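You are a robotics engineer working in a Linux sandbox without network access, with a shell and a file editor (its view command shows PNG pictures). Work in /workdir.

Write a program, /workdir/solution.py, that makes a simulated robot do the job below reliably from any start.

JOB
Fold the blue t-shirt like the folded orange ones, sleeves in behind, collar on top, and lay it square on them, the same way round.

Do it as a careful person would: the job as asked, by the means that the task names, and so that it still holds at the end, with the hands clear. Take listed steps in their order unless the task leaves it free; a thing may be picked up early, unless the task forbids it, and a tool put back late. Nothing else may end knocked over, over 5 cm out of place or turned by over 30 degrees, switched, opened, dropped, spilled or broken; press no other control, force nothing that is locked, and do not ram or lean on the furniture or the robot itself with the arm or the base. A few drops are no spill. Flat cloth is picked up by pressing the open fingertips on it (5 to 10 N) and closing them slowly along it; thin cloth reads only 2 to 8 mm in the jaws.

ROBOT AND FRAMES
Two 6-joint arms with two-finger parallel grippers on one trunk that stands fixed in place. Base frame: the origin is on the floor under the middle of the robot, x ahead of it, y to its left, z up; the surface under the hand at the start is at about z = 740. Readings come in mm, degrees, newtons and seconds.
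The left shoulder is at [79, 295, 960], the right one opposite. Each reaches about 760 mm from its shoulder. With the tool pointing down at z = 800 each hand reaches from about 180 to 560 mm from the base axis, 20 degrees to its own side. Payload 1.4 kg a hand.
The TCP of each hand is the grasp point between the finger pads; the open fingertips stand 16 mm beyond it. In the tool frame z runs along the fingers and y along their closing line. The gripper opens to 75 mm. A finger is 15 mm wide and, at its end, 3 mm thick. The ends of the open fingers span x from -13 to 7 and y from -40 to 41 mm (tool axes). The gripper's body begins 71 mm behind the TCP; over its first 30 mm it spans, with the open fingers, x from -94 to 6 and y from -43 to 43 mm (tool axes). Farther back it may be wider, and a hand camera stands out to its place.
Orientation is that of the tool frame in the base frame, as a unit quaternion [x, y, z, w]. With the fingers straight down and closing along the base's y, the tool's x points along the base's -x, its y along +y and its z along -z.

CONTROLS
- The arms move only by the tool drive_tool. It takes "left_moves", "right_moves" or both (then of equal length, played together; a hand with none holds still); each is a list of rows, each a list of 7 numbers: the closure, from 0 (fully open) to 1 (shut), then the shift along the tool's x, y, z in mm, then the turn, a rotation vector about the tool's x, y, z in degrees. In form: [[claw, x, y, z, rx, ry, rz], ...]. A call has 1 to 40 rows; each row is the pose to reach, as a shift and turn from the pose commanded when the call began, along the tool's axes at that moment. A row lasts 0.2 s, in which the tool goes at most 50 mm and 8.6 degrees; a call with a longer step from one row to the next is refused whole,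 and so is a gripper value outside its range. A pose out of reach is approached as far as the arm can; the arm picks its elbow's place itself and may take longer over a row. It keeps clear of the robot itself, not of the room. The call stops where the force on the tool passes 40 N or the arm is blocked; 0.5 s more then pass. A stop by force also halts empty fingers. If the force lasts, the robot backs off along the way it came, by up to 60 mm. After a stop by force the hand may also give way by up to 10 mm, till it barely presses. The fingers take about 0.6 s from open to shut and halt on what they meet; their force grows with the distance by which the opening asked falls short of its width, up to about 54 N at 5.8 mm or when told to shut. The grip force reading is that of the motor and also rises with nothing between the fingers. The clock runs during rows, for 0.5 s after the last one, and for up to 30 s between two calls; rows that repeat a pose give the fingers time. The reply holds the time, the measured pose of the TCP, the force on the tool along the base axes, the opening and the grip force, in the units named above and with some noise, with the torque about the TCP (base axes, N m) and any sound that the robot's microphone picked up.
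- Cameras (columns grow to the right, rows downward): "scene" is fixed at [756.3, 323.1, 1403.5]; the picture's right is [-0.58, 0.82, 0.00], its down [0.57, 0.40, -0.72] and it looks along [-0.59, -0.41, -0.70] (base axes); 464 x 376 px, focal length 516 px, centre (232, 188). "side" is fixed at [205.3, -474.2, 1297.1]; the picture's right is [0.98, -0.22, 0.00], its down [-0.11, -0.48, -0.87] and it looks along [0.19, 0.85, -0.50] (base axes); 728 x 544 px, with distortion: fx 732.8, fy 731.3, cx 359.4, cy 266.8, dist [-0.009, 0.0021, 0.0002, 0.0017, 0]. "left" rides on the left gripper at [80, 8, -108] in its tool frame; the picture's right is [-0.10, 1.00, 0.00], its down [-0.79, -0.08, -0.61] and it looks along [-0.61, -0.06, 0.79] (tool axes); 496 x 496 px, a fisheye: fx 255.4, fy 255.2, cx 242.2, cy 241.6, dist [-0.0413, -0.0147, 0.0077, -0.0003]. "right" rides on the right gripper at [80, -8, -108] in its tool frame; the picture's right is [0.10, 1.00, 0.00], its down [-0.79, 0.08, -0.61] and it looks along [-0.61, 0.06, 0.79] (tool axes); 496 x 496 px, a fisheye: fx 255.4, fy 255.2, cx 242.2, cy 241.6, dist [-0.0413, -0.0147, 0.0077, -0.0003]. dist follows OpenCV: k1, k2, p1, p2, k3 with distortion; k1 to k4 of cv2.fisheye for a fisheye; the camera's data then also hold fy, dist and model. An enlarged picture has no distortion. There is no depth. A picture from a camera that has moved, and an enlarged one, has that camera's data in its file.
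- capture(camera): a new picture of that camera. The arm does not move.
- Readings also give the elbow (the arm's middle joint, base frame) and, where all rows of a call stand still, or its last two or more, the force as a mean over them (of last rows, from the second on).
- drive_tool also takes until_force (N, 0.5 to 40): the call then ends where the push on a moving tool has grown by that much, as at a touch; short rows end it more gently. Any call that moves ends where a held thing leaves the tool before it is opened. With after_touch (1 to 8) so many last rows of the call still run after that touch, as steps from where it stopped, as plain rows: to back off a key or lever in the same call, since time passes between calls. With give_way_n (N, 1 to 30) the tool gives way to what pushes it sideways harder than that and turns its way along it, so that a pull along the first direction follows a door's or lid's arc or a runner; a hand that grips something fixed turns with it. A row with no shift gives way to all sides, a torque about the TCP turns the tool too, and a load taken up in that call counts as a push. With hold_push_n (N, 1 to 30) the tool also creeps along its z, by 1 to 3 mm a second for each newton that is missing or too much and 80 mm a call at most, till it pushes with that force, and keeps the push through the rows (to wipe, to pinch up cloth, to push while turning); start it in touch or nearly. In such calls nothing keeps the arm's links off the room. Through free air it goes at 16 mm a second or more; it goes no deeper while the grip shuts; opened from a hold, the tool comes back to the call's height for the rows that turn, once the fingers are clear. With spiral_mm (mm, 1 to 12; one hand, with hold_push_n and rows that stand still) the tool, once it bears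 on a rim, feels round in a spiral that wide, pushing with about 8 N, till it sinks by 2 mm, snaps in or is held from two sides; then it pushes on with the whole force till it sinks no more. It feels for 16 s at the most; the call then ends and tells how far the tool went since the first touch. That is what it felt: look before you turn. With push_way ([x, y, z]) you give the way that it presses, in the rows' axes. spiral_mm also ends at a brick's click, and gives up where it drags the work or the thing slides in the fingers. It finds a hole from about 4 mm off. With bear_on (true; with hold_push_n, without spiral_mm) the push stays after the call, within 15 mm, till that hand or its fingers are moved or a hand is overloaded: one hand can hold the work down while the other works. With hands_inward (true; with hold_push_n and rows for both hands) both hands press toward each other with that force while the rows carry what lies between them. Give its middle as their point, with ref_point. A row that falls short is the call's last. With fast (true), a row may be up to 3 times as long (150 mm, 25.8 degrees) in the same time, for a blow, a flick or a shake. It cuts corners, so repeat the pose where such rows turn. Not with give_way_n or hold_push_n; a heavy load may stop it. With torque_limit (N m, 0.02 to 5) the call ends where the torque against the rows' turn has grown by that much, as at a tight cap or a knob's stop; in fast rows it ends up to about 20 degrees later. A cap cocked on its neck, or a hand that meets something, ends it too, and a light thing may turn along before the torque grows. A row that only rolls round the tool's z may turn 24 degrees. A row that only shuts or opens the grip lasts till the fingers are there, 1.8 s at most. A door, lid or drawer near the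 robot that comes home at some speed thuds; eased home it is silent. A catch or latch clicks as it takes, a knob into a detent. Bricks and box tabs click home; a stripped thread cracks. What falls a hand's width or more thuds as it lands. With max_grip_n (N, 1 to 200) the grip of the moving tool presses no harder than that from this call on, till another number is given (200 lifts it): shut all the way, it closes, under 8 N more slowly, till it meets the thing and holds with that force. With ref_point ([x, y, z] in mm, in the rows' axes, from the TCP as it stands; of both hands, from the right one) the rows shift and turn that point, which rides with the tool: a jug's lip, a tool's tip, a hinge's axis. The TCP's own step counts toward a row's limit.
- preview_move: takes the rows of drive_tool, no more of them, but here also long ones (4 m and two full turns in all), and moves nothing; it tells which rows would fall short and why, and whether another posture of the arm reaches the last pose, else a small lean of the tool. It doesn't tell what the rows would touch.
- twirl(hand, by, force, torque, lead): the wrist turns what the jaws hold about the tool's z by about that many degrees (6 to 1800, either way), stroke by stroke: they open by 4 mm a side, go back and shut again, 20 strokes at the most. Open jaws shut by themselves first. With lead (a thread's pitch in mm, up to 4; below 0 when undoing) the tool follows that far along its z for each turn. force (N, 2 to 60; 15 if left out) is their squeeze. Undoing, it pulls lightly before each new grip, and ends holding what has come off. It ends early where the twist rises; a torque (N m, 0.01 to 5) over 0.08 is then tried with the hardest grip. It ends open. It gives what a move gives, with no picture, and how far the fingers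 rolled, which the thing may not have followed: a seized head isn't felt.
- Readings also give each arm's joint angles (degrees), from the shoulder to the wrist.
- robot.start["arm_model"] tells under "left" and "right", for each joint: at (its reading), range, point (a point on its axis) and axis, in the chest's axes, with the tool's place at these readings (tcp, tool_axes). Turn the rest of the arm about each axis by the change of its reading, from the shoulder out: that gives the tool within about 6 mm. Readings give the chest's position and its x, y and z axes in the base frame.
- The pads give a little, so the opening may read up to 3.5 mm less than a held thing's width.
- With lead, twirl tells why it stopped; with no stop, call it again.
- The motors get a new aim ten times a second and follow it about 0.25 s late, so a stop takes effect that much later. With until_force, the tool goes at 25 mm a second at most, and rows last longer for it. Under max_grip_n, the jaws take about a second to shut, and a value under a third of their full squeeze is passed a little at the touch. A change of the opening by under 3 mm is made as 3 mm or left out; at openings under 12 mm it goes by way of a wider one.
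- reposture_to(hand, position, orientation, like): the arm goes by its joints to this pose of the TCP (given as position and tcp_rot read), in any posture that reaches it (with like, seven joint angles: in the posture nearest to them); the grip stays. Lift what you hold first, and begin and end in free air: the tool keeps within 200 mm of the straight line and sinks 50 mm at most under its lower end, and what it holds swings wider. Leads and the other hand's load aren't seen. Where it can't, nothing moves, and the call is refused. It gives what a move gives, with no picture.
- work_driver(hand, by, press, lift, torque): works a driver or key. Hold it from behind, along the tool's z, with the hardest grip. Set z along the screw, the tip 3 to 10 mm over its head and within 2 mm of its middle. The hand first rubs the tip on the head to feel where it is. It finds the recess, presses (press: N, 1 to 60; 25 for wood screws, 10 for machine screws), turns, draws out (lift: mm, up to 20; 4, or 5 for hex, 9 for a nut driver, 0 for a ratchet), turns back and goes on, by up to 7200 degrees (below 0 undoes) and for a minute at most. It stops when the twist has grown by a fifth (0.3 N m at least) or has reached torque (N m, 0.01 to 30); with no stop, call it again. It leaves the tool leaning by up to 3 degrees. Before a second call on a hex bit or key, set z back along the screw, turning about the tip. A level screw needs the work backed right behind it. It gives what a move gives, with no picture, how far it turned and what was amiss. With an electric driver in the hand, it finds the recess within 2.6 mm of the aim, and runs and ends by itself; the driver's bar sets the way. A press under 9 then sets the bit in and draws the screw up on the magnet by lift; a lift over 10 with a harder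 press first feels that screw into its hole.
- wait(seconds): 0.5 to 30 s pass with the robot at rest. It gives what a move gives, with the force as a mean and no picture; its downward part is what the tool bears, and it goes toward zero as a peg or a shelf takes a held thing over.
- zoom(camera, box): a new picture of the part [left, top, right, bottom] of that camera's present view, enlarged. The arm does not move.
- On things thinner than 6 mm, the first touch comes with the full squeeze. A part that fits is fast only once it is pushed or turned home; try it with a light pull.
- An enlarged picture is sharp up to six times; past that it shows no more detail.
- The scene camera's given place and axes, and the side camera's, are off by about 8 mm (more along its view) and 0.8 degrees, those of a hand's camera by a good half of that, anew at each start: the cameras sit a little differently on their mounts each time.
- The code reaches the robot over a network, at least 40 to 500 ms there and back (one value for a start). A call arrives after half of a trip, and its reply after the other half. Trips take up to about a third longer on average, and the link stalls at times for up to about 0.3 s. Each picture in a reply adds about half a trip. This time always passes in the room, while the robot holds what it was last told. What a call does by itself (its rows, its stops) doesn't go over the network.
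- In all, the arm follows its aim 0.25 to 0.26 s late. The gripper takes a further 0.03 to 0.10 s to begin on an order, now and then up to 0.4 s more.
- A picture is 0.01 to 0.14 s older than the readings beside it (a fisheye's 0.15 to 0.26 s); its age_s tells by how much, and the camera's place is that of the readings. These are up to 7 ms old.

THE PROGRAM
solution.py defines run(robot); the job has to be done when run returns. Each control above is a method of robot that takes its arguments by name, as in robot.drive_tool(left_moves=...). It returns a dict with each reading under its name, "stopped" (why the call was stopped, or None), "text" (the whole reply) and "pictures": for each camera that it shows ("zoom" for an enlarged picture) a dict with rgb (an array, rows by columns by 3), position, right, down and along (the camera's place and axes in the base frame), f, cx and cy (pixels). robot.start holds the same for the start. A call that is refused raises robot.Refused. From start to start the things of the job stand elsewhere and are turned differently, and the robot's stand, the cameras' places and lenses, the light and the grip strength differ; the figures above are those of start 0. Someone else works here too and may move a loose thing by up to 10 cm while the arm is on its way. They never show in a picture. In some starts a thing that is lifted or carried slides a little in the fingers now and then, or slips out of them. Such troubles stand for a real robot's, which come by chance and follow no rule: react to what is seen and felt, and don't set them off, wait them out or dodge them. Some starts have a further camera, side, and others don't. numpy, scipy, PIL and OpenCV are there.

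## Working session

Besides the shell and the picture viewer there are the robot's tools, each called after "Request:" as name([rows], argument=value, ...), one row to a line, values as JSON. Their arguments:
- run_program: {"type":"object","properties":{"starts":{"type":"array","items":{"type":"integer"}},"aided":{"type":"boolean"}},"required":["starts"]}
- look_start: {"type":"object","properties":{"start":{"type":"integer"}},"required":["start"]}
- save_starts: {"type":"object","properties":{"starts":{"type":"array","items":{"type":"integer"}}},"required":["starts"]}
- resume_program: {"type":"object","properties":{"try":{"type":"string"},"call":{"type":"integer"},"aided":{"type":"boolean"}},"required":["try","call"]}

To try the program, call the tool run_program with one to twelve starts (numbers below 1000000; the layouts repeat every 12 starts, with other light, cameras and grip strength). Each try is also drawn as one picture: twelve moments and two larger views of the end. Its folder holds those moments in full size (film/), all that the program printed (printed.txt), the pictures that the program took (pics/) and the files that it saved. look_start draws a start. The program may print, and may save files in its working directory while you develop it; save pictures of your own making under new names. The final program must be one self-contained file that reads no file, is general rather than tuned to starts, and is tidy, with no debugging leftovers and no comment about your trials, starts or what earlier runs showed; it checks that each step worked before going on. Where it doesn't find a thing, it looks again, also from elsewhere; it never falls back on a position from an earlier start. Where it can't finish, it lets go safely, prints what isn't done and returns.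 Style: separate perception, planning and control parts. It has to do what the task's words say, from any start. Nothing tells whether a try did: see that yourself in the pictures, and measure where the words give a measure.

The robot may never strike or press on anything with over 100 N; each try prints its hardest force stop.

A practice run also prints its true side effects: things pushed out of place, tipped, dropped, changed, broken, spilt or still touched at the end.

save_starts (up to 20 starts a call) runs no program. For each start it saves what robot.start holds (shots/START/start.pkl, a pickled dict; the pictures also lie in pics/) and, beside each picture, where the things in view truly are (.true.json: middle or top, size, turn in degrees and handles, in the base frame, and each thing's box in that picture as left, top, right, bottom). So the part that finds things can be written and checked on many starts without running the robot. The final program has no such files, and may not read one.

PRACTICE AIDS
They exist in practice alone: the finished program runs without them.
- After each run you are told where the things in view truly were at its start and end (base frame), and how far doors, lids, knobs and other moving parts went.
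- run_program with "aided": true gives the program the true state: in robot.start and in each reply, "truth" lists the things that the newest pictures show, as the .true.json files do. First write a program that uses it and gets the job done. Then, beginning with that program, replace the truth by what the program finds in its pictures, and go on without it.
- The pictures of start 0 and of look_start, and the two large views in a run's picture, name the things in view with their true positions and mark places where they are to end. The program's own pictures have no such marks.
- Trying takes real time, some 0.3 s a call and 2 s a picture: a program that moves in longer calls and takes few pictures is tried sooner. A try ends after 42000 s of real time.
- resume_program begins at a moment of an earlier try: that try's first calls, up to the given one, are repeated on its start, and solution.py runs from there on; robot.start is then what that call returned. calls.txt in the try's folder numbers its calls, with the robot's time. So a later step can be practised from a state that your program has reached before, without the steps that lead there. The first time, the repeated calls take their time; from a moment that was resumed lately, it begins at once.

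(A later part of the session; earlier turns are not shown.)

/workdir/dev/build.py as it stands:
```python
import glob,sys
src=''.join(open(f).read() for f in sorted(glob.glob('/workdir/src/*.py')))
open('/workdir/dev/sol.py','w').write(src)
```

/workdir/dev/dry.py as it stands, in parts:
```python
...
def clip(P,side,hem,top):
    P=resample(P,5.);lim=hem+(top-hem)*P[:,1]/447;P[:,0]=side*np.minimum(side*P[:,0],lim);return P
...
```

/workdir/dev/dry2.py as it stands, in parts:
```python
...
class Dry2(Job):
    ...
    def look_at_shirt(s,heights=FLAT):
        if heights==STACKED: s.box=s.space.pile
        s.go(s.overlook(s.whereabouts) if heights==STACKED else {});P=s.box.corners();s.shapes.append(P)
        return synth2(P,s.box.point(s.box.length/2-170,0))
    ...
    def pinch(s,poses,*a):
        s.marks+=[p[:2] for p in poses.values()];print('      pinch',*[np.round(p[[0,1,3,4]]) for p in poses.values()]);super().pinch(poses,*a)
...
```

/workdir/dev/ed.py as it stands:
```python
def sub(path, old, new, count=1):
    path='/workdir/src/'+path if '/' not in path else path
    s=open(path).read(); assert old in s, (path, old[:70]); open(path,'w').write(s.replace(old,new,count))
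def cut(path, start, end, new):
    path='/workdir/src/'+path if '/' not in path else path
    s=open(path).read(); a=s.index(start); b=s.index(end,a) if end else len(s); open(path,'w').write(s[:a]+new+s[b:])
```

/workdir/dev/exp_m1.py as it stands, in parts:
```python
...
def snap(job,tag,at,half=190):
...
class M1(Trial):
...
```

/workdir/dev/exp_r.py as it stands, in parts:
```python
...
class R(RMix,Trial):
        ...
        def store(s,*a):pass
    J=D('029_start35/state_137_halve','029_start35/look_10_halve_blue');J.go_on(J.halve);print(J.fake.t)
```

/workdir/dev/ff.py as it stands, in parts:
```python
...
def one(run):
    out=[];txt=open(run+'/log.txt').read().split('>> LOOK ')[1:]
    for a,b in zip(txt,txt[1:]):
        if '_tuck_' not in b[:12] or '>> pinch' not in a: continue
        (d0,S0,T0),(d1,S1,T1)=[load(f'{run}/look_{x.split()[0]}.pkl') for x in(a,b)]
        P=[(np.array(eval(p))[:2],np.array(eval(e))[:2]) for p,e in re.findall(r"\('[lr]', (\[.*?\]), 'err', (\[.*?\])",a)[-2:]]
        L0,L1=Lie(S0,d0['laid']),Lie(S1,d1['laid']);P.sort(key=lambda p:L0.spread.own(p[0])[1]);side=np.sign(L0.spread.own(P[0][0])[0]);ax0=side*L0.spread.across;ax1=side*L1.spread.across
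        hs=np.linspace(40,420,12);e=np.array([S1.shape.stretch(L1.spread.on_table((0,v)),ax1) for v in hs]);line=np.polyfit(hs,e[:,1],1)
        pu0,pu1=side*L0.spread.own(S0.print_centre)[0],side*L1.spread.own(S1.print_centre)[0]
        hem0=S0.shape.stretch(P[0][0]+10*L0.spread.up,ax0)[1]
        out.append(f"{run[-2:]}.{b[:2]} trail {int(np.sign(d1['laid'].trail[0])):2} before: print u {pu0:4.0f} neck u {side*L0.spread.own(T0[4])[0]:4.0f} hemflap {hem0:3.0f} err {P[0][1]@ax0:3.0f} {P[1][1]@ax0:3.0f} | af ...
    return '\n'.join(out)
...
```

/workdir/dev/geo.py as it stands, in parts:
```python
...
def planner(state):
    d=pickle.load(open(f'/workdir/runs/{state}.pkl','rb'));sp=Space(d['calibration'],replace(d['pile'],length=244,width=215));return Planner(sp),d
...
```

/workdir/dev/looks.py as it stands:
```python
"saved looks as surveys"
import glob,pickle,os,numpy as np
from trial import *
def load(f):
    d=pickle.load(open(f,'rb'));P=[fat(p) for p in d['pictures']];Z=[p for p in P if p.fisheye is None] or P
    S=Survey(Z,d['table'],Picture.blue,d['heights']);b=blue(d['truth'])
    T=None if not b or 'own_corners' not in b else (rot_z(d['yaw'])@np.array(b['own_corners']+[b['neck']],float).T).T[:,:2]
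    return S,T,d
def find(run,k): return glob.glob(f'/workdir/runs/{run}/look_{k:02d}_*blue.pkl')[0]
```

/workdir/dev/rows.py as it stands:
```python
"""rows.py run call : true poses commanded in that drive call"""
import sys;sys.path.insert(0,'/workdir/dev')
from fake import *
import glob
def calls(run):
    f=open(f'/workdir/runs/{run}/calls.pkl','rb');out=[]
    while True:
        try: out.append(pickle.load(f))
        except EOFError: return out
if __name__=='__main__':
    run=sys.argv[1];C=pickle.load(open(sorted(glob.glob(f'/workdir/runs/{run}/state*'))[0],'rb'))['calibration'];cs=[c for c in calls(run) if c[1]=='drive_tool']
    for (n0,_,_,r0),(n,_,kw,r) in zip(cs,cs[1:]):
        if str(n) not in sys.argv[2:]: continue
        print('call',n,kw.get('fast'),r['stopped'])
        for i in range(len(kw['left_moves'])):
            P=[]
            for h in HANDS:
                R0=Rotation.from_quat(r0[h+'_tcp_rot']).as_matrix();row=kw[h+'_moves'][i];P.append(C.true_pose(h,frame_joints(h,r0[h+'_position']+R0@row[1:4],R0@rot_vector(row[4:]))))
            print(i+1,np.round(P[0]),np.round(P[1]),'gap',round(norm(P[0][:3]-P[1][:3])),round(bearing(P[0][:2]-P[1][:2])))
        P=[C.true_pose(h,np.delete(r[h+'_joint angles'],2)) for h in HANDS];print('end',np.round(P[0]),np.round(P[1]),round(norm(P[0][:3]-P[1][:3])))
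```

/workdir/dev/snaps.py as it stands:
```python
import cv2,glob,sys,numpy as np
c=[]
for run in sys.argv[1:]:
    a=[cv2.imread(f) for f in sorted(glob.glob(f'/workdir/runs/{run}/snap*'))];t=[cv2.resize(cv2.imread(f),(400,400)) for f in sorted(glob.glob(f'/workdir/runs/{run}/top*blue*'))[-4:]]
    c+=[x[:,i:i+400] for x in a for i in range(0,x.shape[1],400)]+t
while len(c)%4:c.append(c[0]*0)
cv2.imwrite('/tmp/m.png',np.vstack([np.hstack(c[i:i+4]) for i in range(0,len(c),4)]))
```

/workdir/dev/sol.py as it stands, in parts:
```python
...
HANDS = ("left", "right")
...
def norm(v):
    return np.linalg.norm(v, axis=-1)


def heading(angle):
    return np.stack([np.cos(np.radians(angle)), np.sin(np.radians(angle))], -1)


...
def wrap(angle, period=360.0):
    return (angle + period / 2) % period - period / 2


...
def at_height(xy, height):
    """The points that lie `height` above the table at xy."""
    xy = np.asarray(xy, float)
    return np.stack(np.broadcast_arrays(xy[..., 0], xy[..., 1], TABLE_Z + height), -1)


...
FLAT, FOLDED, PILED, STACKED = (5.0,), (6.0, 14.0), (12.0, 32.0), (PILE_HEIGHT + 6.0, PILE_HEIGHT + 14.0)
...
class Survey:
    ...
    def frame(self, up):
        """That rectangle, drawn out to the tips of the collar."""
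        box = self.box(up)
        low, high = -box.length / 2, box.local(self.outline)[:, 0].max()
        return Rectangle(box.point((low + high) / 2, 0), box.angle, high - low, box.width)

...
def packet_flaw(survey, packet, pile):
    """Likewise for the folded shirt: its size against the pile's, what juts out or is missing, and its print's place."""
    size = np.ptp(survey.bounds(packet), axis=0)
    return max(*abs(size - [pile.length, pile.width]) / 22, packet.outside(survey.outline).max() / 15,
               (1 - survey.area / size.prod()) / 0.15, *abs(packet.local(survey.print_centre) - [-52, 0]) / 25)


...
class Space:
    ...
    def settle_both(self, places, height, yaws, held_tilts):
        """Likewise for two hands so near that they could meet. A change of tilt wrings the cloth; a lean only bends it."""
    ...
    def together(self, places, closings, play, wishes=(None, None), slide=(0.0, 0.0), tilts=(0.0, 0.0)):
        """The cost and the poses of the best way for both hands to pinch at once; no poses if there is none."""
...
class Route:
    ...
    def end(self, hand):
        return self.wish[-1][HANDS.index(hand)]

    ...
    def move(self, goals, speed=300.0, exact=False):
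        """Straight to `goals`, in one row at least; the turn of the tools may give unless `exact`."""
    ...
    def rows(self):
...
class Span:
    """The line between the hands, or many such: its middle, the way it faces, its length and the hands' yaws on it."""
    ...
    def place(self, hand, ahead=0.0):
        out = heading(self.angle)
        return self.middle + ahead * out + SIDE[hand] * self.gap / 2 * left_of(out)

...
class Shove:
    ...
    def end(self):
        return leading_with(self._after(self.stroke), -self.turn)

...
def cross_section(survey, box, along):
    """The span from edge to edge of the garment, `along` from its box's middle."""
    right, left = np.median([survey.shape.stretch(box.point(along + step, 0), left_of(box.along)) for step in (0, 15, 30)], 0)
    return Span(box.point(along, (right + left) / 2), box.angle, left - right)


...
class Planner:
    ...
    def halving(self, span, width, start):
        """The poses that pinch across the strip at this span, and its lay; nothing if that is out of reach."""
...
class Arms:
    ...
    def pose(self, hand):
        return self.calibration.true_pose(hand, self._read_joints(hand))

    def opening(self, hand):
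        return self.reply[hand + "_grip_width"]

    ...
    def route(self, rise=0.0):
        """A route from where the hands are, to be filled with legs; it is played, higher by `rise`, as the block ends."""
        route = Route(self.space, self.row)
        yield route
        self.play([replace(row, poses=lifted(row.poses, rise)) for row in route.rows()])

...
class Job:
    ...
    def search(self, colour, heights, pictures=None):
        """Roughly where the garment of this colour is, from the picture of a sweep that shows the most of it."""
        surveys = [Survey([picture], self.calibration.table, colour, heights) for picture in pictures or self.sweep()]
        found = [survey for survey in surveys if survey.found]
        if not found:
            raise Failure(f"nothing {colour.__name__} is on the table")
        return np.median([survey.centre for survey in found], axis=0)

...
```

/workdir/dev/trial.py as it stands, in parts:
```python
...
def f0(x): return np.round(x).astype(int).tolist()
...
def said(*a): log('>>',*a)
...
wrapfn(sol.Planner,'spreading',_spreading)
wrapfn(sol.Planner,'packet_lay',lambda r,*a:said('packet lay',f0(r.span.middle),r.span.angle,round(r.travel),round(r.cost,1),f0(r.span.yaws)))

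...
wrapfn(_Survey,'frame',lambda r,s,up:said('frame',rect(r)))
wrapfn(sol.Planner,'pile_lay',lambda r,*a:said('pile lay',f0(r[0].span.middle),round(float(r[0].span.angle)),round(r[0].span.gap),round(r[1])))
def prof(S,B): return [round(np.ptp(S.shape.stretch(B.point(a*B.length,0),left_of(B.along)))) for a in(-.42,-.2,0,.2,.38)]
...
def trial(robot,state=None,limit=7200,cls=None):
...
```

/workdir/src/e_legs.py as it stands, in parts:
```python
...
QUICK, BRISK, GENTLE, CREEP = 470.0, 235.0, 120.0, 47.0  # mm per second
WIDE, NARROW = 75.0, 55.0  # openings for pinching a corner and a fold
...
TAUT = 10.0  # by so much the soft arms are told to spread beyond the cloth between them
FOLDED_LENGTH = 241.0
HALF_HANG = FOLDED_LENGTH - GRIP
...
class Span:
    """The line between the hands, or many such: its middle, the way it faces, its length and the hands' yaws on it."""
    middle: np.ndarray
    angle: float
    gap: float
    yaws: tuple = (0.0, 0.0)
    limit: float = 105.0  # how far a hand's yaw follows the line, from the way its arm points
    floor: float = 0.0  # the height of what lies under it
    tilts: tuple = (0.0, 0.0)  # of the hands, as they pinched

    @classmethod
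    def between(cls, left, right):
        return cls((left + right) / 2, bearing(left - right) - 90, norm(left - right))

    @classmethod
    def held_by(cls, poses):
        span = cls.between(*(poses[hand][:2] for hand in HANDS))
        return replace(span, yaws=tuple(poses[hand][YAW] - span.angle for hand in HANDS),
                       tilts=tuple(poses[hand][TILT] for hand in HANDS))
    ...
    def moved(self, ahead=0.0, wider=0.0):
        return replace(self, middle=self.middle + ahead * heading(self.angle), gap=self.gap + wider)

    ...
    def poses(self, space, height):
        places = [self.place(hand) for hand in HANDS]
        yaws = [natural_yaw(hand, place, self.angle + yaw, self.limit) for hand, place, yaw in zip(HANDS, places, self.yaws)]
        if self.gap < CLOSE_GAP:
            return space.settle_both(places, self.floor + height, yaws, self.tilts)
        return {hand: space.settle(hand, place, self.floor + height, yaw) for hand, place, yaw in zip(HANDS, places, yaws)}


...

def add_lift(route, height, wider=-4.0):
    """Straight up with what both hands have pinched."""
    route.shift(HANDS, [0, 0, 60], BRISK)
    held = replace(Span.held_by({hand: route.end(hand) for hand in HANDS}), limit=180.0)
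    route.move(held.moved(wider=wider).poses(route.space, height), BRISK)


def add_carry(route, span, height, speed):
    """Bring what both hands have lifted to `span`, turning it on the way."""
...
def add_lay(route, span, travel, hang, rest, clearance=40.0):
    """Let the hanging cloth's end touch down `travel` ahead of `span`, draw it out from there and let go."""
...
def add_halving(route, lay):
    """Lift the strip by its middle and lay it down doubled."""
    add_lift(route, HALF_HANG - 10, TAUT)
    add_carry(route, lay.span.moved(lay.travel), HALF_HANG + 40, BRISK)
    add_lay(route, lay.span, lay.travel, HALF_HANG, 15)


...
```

```bash
cd /workdir/dev; python3 - <<'E'
from ed import *
sub('e_legs.py','''    tilts: tuple = (0.0, 0.0)  # of the hands, as they pinched
''','''    tilts: tuple = (0.0, 0.0)  # of the hands, as they pinched
    toe: float = 0.0  # by so much more the fingers slope toward each other aloft, which keeps the cloth from flaring
''')
sub('e_legs.py','''            return space.settle_both(places, self.floor + height, yaws, self.tilts)''','''            toes = self.toe * np.clip((height - 50) / 110, 0, 1) * np.sin(np.radians(self.yaws)) * [-1, 1]
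            return space.settle_both(places, self.floor + height, yaws, self.tilts + toes)''')
sub('e_legs.py','def add_lift(route, height, wider=-4.0):','def add_lift(route, height, wider=-4.0, toe=0.0):')
sub('e_legs.py','limit=180.0)\n    route.move(held','limit=180.0, toe=toe)\n    route.move(held')
sub('e_legs.py','add_lift(route, HALF_HANG - 10, TAUT)','add_lift(route, HALF_HANG - 10, TAUT, lay.span.toe)')
E
python3 build.py
cat > exp_t.py <<'E'
from exp_m1 import *
def show(s,tag): said('POSE',tag,[f0(s.arms.pose(h)) for h in HANDS],[s.arms.opening(h) for h in HANDS],round(norm(s.arms.pose('left')[:3]-s.arms.pose('right')[:3])))
def body(s,snap):
    survey=s.look_at_shirt(FOLDED);strip=survey.frame(survey.print_centre-survey.centre)
    waist=cross_section(survey,strip,strip.length/2-FOLDED_LENGTH*min(strip.length/462,1));said('waist',waist.gap)
    poses,lay=s.planner.halving(waist.moved(wider=-72),strip.width+15,s.arms.row);lay.span.toe=30.
    s.pinch(poses,NARROW)
    with s.arms.route() as r: add_lift(r,HALF_HANG-10,TAUT,lay.span.toe)
    show(s,'lift')
    with s.arms.route() as r: add_carry(r,lay.span.moved(lay.travel),HALF_HANG+40,BRISK)
    show(s,'hang');snap(s,'hang',at_height(lay.span.moved(lay.travel).middle,130))
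    with s.arms.route() as r: add_lay(r,lay.span,lay.travel,HALF_HANG,15)
    s.whereabouts=lay.span.moved(HALF_HANG/2).middle;s.step='stack';S=s.look_at_shirt(FOLDED);p=S.frame(heading(lay.span.angle));sol.packet_flaw(S,p,s.space.pile);snap(s,'laid',at_height(S.centre,10))
class T(M1):
    def halve(s): s.step='halve';body(s,snap);s.store('stack')
if __name__=='__main__':
    import dry2,trial;said=trial.said=print
    J=dry2.Dry2('029_start35/state_137_halve','031_start35/look_10_halve_blue');J.box=replace(J.box,width=200);body(J,lambda *a:0)
E
python3 exp_t.py 2>&1 | tail; cat > /tmp/tl.py <<'E'
import sys;sys.path.insert(0,'/workdir/dev')
import subprocess,re
for run in sys.argv[1:]:
    t=open(f'/workdir/runs/{run}/log.txt').read()
    for key in('packet lay','pile lay'):
      for m in re.finditer(key,t):
        u=t[m.end():]
        if key=='packet lay': u=u[u.index('>> pinch'):]
        n=re.search(r'#(\d+) drive',u).group(1)
        o=subprocess.run(['python3','/workdir/dev/rows.py',run,n],capture_output=True,text=True).stdout.split('\n')[1:-2]
        R=[[list(map(float,x.split())) for x in re.findall(r'\[(.*?)\]',l)] for l in o]
        print(run,key,' '.join(f"{a[2]-740:.0f}:{a[4]:.0f}/{b[4]:.0f}" for a,b in R[::3]))
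E
python3 /tmp/tl.py 033_start{60,61,62,66,67,69,70,71} 032_start38 031_start35
```

```text
frame c[419, 121] a-86.3 L469 W200
waist 202.0
packet lay [380, 220] -10.0 238 0.8 [90, 90]
   packet [380. 220.] -10.0 238.5 0.8 [90. 90.]
      pinch [484. 131.   4.   0.] [354. 123.   4.  40.]
POSE lift [[489, 131, 943, 4, 3, -29], [349, 122, 944, 4, 77, 8]] [5.0, 5.0] 140
POSE hang [[627, 248, 993, 80, -20, -35], [603, 110, 993, 80, 60, -28]] [5.0, 5.0] 140
box c[419, 121] a3.7 L200 W468 ragged 1 -1
frame c[420, 121] a3.7 L201 W468
packet_flaw 11.68 w [470, 470, 470, 470, 470] bounds [[-102, -235], [101, 235]] out 1 fill 1.01 print [0, -65]
033_start60 packet lay 67:55/38 167:55/40 246:50/44 266:37/39 284:28/30 284:6/10 284:6/10 225:7/-0 155:10/-2 62:6/-6 21:10/-5 19:10/-5 45:11/-5
033_start61 packet lay 71:57/2 171:60/3 250:57/9 269:44/28 282:29/43 286:12/65 286:13/52 247:13/51 187:17/45 94:22/41 35:22/38 19:21/38 14:21/38 103:21/38
033_start62 packet lay 54:3/51 156:3/53 237:4/55 259:5/51 273:7/48 277:13/43 277:14/42 277:9/42 219:11/31 153:7/17 64:4/10 35:2/33 25:12/34 23:13/33
033_start66 packet lay 72:51/14 172:54/12 248:55/15 266:47/29 283:37/42 293:25/61 295:11/74 295:16/62 275:16/61 225:19/58 164:18/50 69:14/38 27:13/38 25:13/38
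033_start67 packet lay 61:-3/55 162:-6/57 240:-8/60 260:-5/58 276:0/53 285:2/50 285:3/47 285:3/47 226:8/29 159:7/18 69:6/23 30:6/37 28:8/33 56:8/33
033_start69 packet lay 54:3/54 155:3/56 237:6/57 261:13/52 277:26/50 282:35/48 283:28/46 269:24/42 224:19/39 158:20/24 69:13/22 31:2/41 30:2/41 58:2/41
033_start70 packet lay 366:28/28
033_start70 packet lay 367:28/28
033_start70 packet lay 54:-3/56 155:-5/59 234:-6/60 255:3/56 272:10/50 282:12/46 283:24/32 283:24/29 243:24/23 187:20/10 97:16/12 41:7/26 26:4/33 24:4/33
033_start71 packet lay 52:-1/44 154:-5/53 233:-6/61 252:0/57 270:6/55 278:12/56 279:17/52 279:17/47 239:17/42 184:6/29 94:1/24 45:-4/32 25:0/40 23:2/40
032_start38 packet lay 73:58/9 172:60/7 248:59/12 267:50/24 286:35/37 285:24/64 285:24/50 245:29/46 189:34/40 99:23/44 42:18/43 27:17/42 24:17/42
032_start38 pile lay 51:49/45 158:51/45 240:49/47 282:58/39 320:63/34 345:73/24 351:83/15 344:75/27 329:75/27 288:73/22 217:69/24 147:61/27 120:57/30 118:57/30
032_start38 pile lay 139:56/43 243:61/42 315:70/42 345:82/43 336:71/37 321:74/42 269:67/42 189:59/42 137:56/42 125:56/41 123:56/40 200:56/40
032_start38 pile lay 138:55/37 242:61/37 316:63/37 345:77/37 354:83/37 345:79/32 313:70/35 250:69/30 161:61/26 125:61/26 125:61/25 153:61/24
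031_start35 packet lay 50:2/47 151:5/51 229:6/52 248:5/51 263:3/54 271:-1/54 271:-6/42 271:-8/42 231:-3/36 180:-14/22 93:-12/13 47:-19/13 28:-14/14 27:-12/14
```

```bash
cd /workdir; cat > solution.py <<'E'
import sys
sys.path.insert(0,'/workdir/dev')
def run(robot):
    import trial, exp_t
    trial.trial(robot,state='029_start35/state_137_halve',limit=1,cls=exp_t.T)
E
```

```text
(no output)
```

Request:
resume_program(try="029_start35", call=137, aided=true)

```text
start 35: the program ran to its end; ended at 246 s after 26 calls; force stops 0; side effects: none; picture: runs/034_start35/film.png
truly, at the start (base frame, mm): blue t-shirt middle [500.0, 82.0, 766.0], its own corners (two of the hem, then the upper outer ends) [[446.0, 57.0, 746.0], [470.0, 105.0, 742.0], [511.0, 49.0, 741.0], [493.0, 228.0, 747.0]], the middle of its top edge [539.0, 122.0, 742.0], 20% lying open; folded orange t-shirt middle [569.0, -292.0, 771.0], turned -111.0 degrees
truly, at the end (base frame, mm): blue t-shirt middle [419.0, 300.0, 755.0], its own corners (two of the hem, then the upper outer ends) [[514.0, 355.0, 745.0], [523.0, 263.0, 746.0], [469.0, 269.0, 745.0], [485.0, 296.0, 750.0]], the middle of its top edge [538.0, 339.0, 742.0], 30% lying open
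0 steps ['>> DONE the blue shirt is not folded False\n']
```

```bash
cd /workdir; grep '>> ' runs/034_start35/log.txt | cut -c1-220 | grep -v END; python3 dev/snaps.py 034_start35
```

```text
>> LOOK 10_halve_blue area 92443 print 6625 cut False centre [420, 128] {'corners': [[346.0, -107.0, 753.0], [520.0, -128.0, 742.0], [538.0, 361.0, 743.0], [306.0, 341.0, 747.0]], 'top_z': 765.0, 'lies_open': 0.55}
>> box c[419, 122] a-86.1 L454 W199 ragged 12 -11
>> frame c[420, 117] a-86.1 L464 W199
>> waist 199.0
>> packet lay [320, 280] 10.0 238 0.8 [80, 100]
>> pinch ('l', [482, 130, -6, 0], 'err', [0, 0, -1], 7.6) ('r', [355, 122, 14, 45], 'err', [-1, 3, 3], 4.6)
>> POSE lift [[482, 130, 940, -6, 4, -20], [352, 120, 938, 14, 75, 0]] [4.2, 4.6] 130
>> POSE hang [[542, 385, 994, 89, -29, -28], [562, 257, 995, 109, 33, -70]] [4.0, 4.2] 130
>> SNAP hang HH 96 SS 34 [[549.0, 347.0, 784.0], [577.0, 255.0, 783.0], [552.0, 275.0, 854.0], [570.0, 301.0, 842.0]] [592.0, 327.0, 788.0]
>> LOOK 11_stack_blue area 48587 print 7350 cut False centre [408, 302] {'corners': [[328.0, 180.0, 765.0], [543.0, 217.0, 758.0], [501.0, 442.0, 756.0], [297.0, 376.0, 761.0]], 'top_z': 776.0, 'lies_open': 0.3}
>> box c[405, 301] a12.7 L229 W211 ragged 11 -14
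>> frame c[410, 302] a12.7 L240 W211
>> packet_flaw 1.13 w [194, 201, 217, 220, 222] bounds [[-123, -110], [118, 115]] out 11 fill 0.89 print [-37, 9]
>> SNAP laid HH 92 SS 32 [[514.0, 355.0, 745.0], [523.0, 263.0, 746.0], [469.0, 269.0, 745.0], [485.0, 296.0, 750.0]] [538.0, 339.0, 742.0]
>> DONE the blue shirt is not folded False
```

View /tmp/m.png

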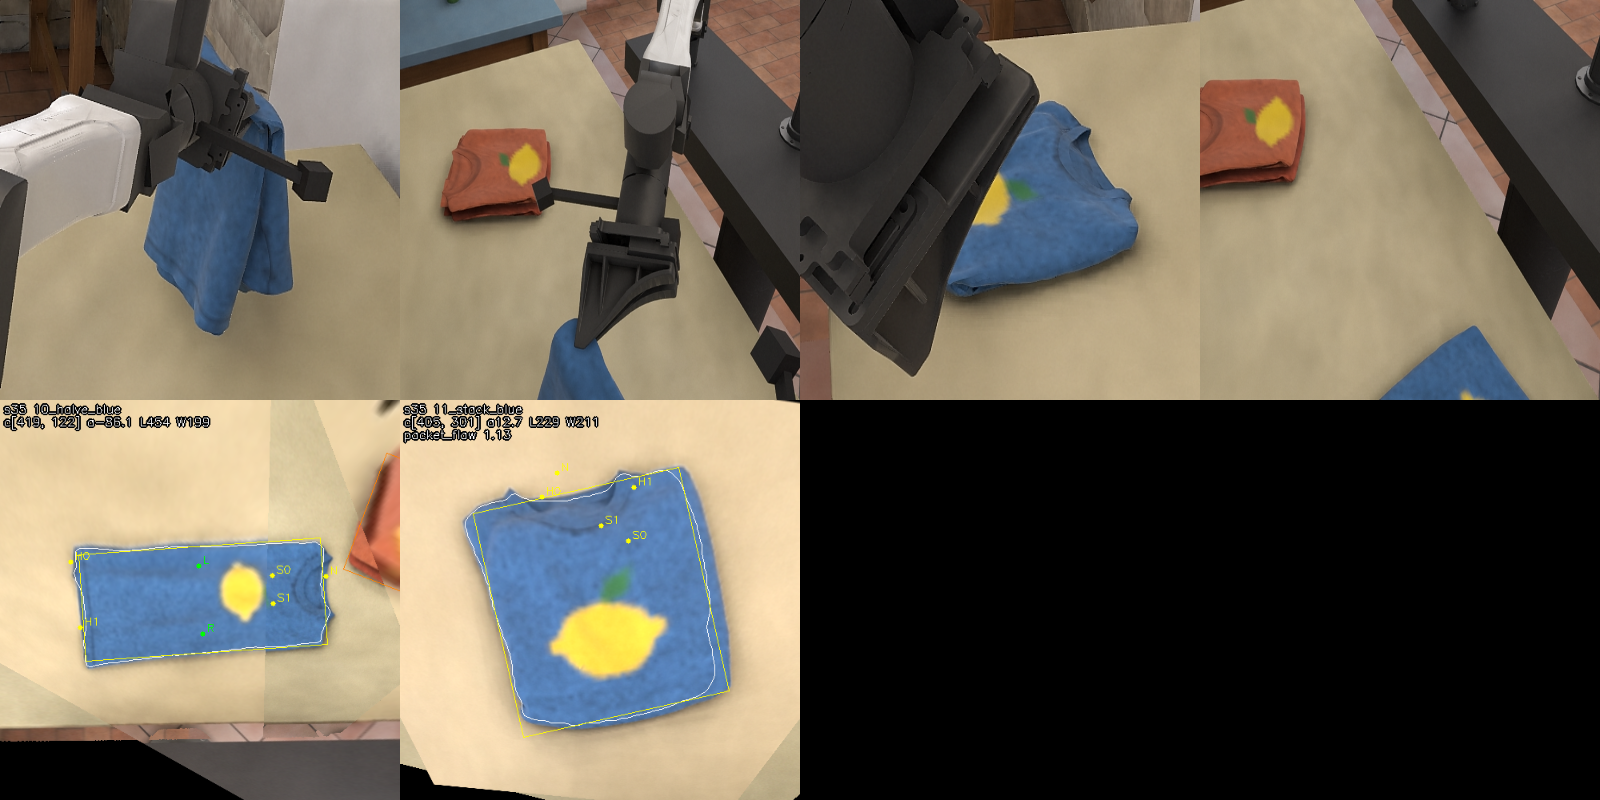

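```bash
cd /workdir/dev; export OMP_NUM_THREADS=1; cat > /tmp/mp.py <<'E'
import sys;sys.path.insert(0,'/workdir/dev')
from geo import *
from multiprocessing import Pool
P,d=planner('033_start71/state_028_spread');sp=P.space;sp.pile=None
def row(a):
    ang,x=a;o=f'{ang:4d} x{x} '
    for y in range(-200,251,50):
        s=Span(np.array([x,y],float),ang,118.);spots=[s.place(h) for h in HANDS]
        c,p=sp.together(spots,[ang]*2,0)
        o+=(' '+''.join('i' if abs(wrap(p[h][3]-ang+90*SIDE[h]))<45 else 'o' for h in HANDS)+f"{p['left'][4]:02.0f}/{p['right'][4]:02.0f}:{c:3.1f}") if p else '      -     '
    return o
with Pool(2) as p:
    print(' '*10+''.join(f'{y:12d}' for y in range(-200,251,50)))
    for r in p.imap(row,[(a,x) for a in(-100,-90,-80,-70,-60,-45,-30,0) for x in(360,420,480,540)]): print(r)
E
python3 /tmp/mp.py; grep -h PREVIEW ../runs/03[23]*/log.txt | cut -c1-250; grep -B3 -A2 'PREVIEW' ../runs/033_start70/log.txt ../runs/033_start61/log.txt | grep 'pinch' | cut -c1-220
```

```text
                  -200        -150        -100         -50           0          50         100         150         200         250
-100 x360       -           -           -           -           -           -           -           -           -           -     
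-100 x420       -           -           -           -           -      oi05/35:2.4 oi05/40:2.2 oi05/40:2.2      -           -     
-100 x480       -           -           -           -           -           -           -           -           -           -     
-100 x540       -           -           -           -           -           -           -           -           -           -     
 -90 x360       -           -           -           -           -           -           -           -           -           -     
 -90 x420       -           -           -           -           -      oi05/45:2.5 oi00/45:1.7 oi00/45:1.7 oi00/45:1.8      -     
 -90 x480       -           -           -           -           -           -           -      oi10/40:2.4      -           -     
 -90 x540       -           -           -           -           -           -           -           -           -           -     
 -80 x360       -           -           -           -           -           -           -           -           -           -     
 -80 x420       -           -           -           -      oi05/45:3.3 oi00/45:1.5 oi00/45:1.6 oi00/45:1.6 oi00/45:1.7      -     
 -80 x480       -           -           -           -           -           -      oi10/45:2.9 oi05/40:2.0 oi05/40:2.0      -     
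 -80 x540       -           -           -           -           -           -           -           -           -           -     
 -70 x360       -           -           -           -           -           -           -           -           -           -     
 -70 x420       -           -           -           -      oi05/45:2.0 oi00/45:1.5 oi00/45:1.5 oi00/45:1.5 oi00/45:1.6 oi00/45:1.6
 -70 x480       -           -           -           -           -           -      oi10/45:2.7 oi05/40:2.0 oi05/40:2.0 oi05/45:2.1
 -70 x540       -           -           -           -           -           -           -           -      oi15/45:3.0      -     
 -60 x360       -           -           -           -           -      oi00/30:2.9      -           -      oi00/35:2.9 oi00/35:2.9
 -60 x420       -           -           -      ii00/45:1.5 oi00/45:1.4 oi00/45:1.5 oi00/45:1.5 oi00/45:1.5 oi00/45:1.5 oi00/45:1.5
 -60 x480       -           -           -           -      ii00/45:2.6 oi10/45:2.3 oi05/40:1.9 oi00/45:1.4 oi00/45:1.5 oi00/45:1.5
 -60 x540       -           -           -           -           -           -           -           -      oi15/45:2.7      -     
 -45 x360       -           -      ii25/40:1.4 ii15/45:1.4 ii25/40:1.4 ii25/40:1.4 ii15/45:1.5 oi00/45:1.6 oi00/45:1.6 oi00/45:1.6
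 -45 x420       -           -           -      ii15/45:1.4 ii25/40:1.4 ii15/45:1.5 ii00/45:1.6 oi00/45:1.6 oi00/45:1.6 oi00/45:1.6
 -45 x480       -           -           -           -      ii00/45:1.5 ii15/45:1.5 oi00/45:1.5 oi00/45:1.5 oi00/45:1.6 oi00/45:1.6
 -45 x540       -           -           -           -           -           -           -      oi15/45:2.5 oi15/45:2.4 oi15/45:2.4
 -30 x360  ii45/15:1.4 oi00/45:1.3 ii45/15:1.4 ii15/45:1.4 ii15/45:1.4 ii45/15:1.4 ii25/40:1.4 ii25/40:1.4 ii00/45:1.5 oi00/45:1.6
 -30 x420       -           -      oi00/45:1.4 ii45/15:1.4 ii15/45:1.4 ii45/15:1.4 ii25/40:1.4 ii15/45:1.5 ii00/45:1.5 oi00/45:1.6
 -30 x480       -           -           -           -      ii25/40:1.4 ii25/40:1.4 ii25/40:1.4 ii20/40:1.5 ii00/45:1.6 oi00/45:1.6
 -30 x540       -           -           -           -           -           -      ii00/45:2.0 ii00/45:1.6 ii00/45:1.7 oi05/45:2.8
   0 x360  ii45/10:1.4 ii45/10:1.3 ii45/10:1.3 ii45/10:1.3 ii40/20:1.3 ii40/20:1.3 ii40/20:1.3 ii40/20:1.3 ii40/20:1.3 ii20/40:1.3
   0 x420  ii45/10:1.3 ii45/10:1.3 ii45/10:1.3 ii40/20:1.3 ii40/20:1.3 ii40/20:1.3 ii40/20:1.3 ii40/20:1.3 ii20/40:1.4 ii20/40:1.3
   0 x480  ii45/10:1.3 ii45/10:1.3 ii45/10:1.3 ii40/20:1.3 ii40/20:1.3 ii40/20:1.3 ii40/20:1.3 ii20/40:1.4 ii20/40:1.4      -     
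   0 x540       -           -      ii45/10:1.3 ii40/20:1.3 io45/00:1.3 oi00/45:1.4 ii20/40:1.4      -           -           -     
PREVIEW right hand would fall short: row 18, 19, 20, 21, 22, 23, 24, 25, 26 (row 18: the arm would meet the other arm; short by 51.0 mm and 6.0 degrees; another posture of the arm reaches the last pose)
PREVIEW left hand would fall short: row 18 (row 18: the arm would meet the other arm; short by 6.0 mm and 1.0 degrees; another posture of the arm reaches the last pose)
PREVIEW right hand would fall short: row 18 (row 18: the arm would meet the other arm; short by 5.0 mm and 0.0 degrees; another posture of the arm reaches the last pose)
PREVIEW right hand would fall short: row 18 (row 18: the arm would meet the other arm; short by 5.0 mm and 0.0 degrees; another posture of the arm reaches the last pose)
../runs/033_start70/log.txt->> pinch ('l', [481, 241, -11, 0], 'err', [-197, 19, 367], 40.4) ('r', [361, 243, 19, 45], 'err', [-114, -415, 366], 39.9)
../runs/033_start70/log.txt->> pinch ('l', [478, 243, -10, 0], 'err', [-193, 23, 367], 75.0) ('r', [358, 244, 20, 45], 'err', [-110, -417, 366], 74.8)
../runs/033_start61/log.txt->> pinch ('l', [271, -97, 46, 0], 'err', [1, 310, 370], 39.8) ('r', [454, -24, 124, 25], 'err', [-206, -149, 366], 40.5)
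```

```bash
cd /workdir && wc -l src/*.py && ls dev
```

```text
   175 src/a_base.py
   297 src/b_vision.py
   115 src/c_survey.py
   151 src/c_tshirt.py
   281 src/d_plan.py
   240 src/e_legs.py
   172 src/f_pile.py
   391 src/f_steps.py
    97 src/g_control.py
   326 src/h_job.py
  2245 total
__pycache__
brief.sh
build.py
cal_0.pkl
cal_1.pkl
cal_2.pkl
cal_3.pkl
cal_4.pkl
cal_5.pkl
cal_6.pkl
cal_7.pkl
cal_edges.pkl
dbg.py
dry.py
dry2.py
dry3.py
dry8.py
dry9.py
ed.py
exp8.py
exp9.py
exp_m1.py
exp_m3.py
exp_push.py
exp_r.py
exp_t.py
fake.py
ff.py
fit2.py
gal.py
gal2.py
geo.py
keep.pkl
keepfit.pkl
kit.py
lib0.py
log.txt
looks.py
masks.pkl
masks.py
masks2.pkl
mk32.py
mkstates.py
mont.py
old
pile1.py
pk.py
rows.py
seq.py
seqs.sh
sheet.py
sheet_left.png
sheet_right.png
sheet_scene.png
sheet_side.png
short.py
shv.py
snaps.py
sol.py
states.py
trial.py
```

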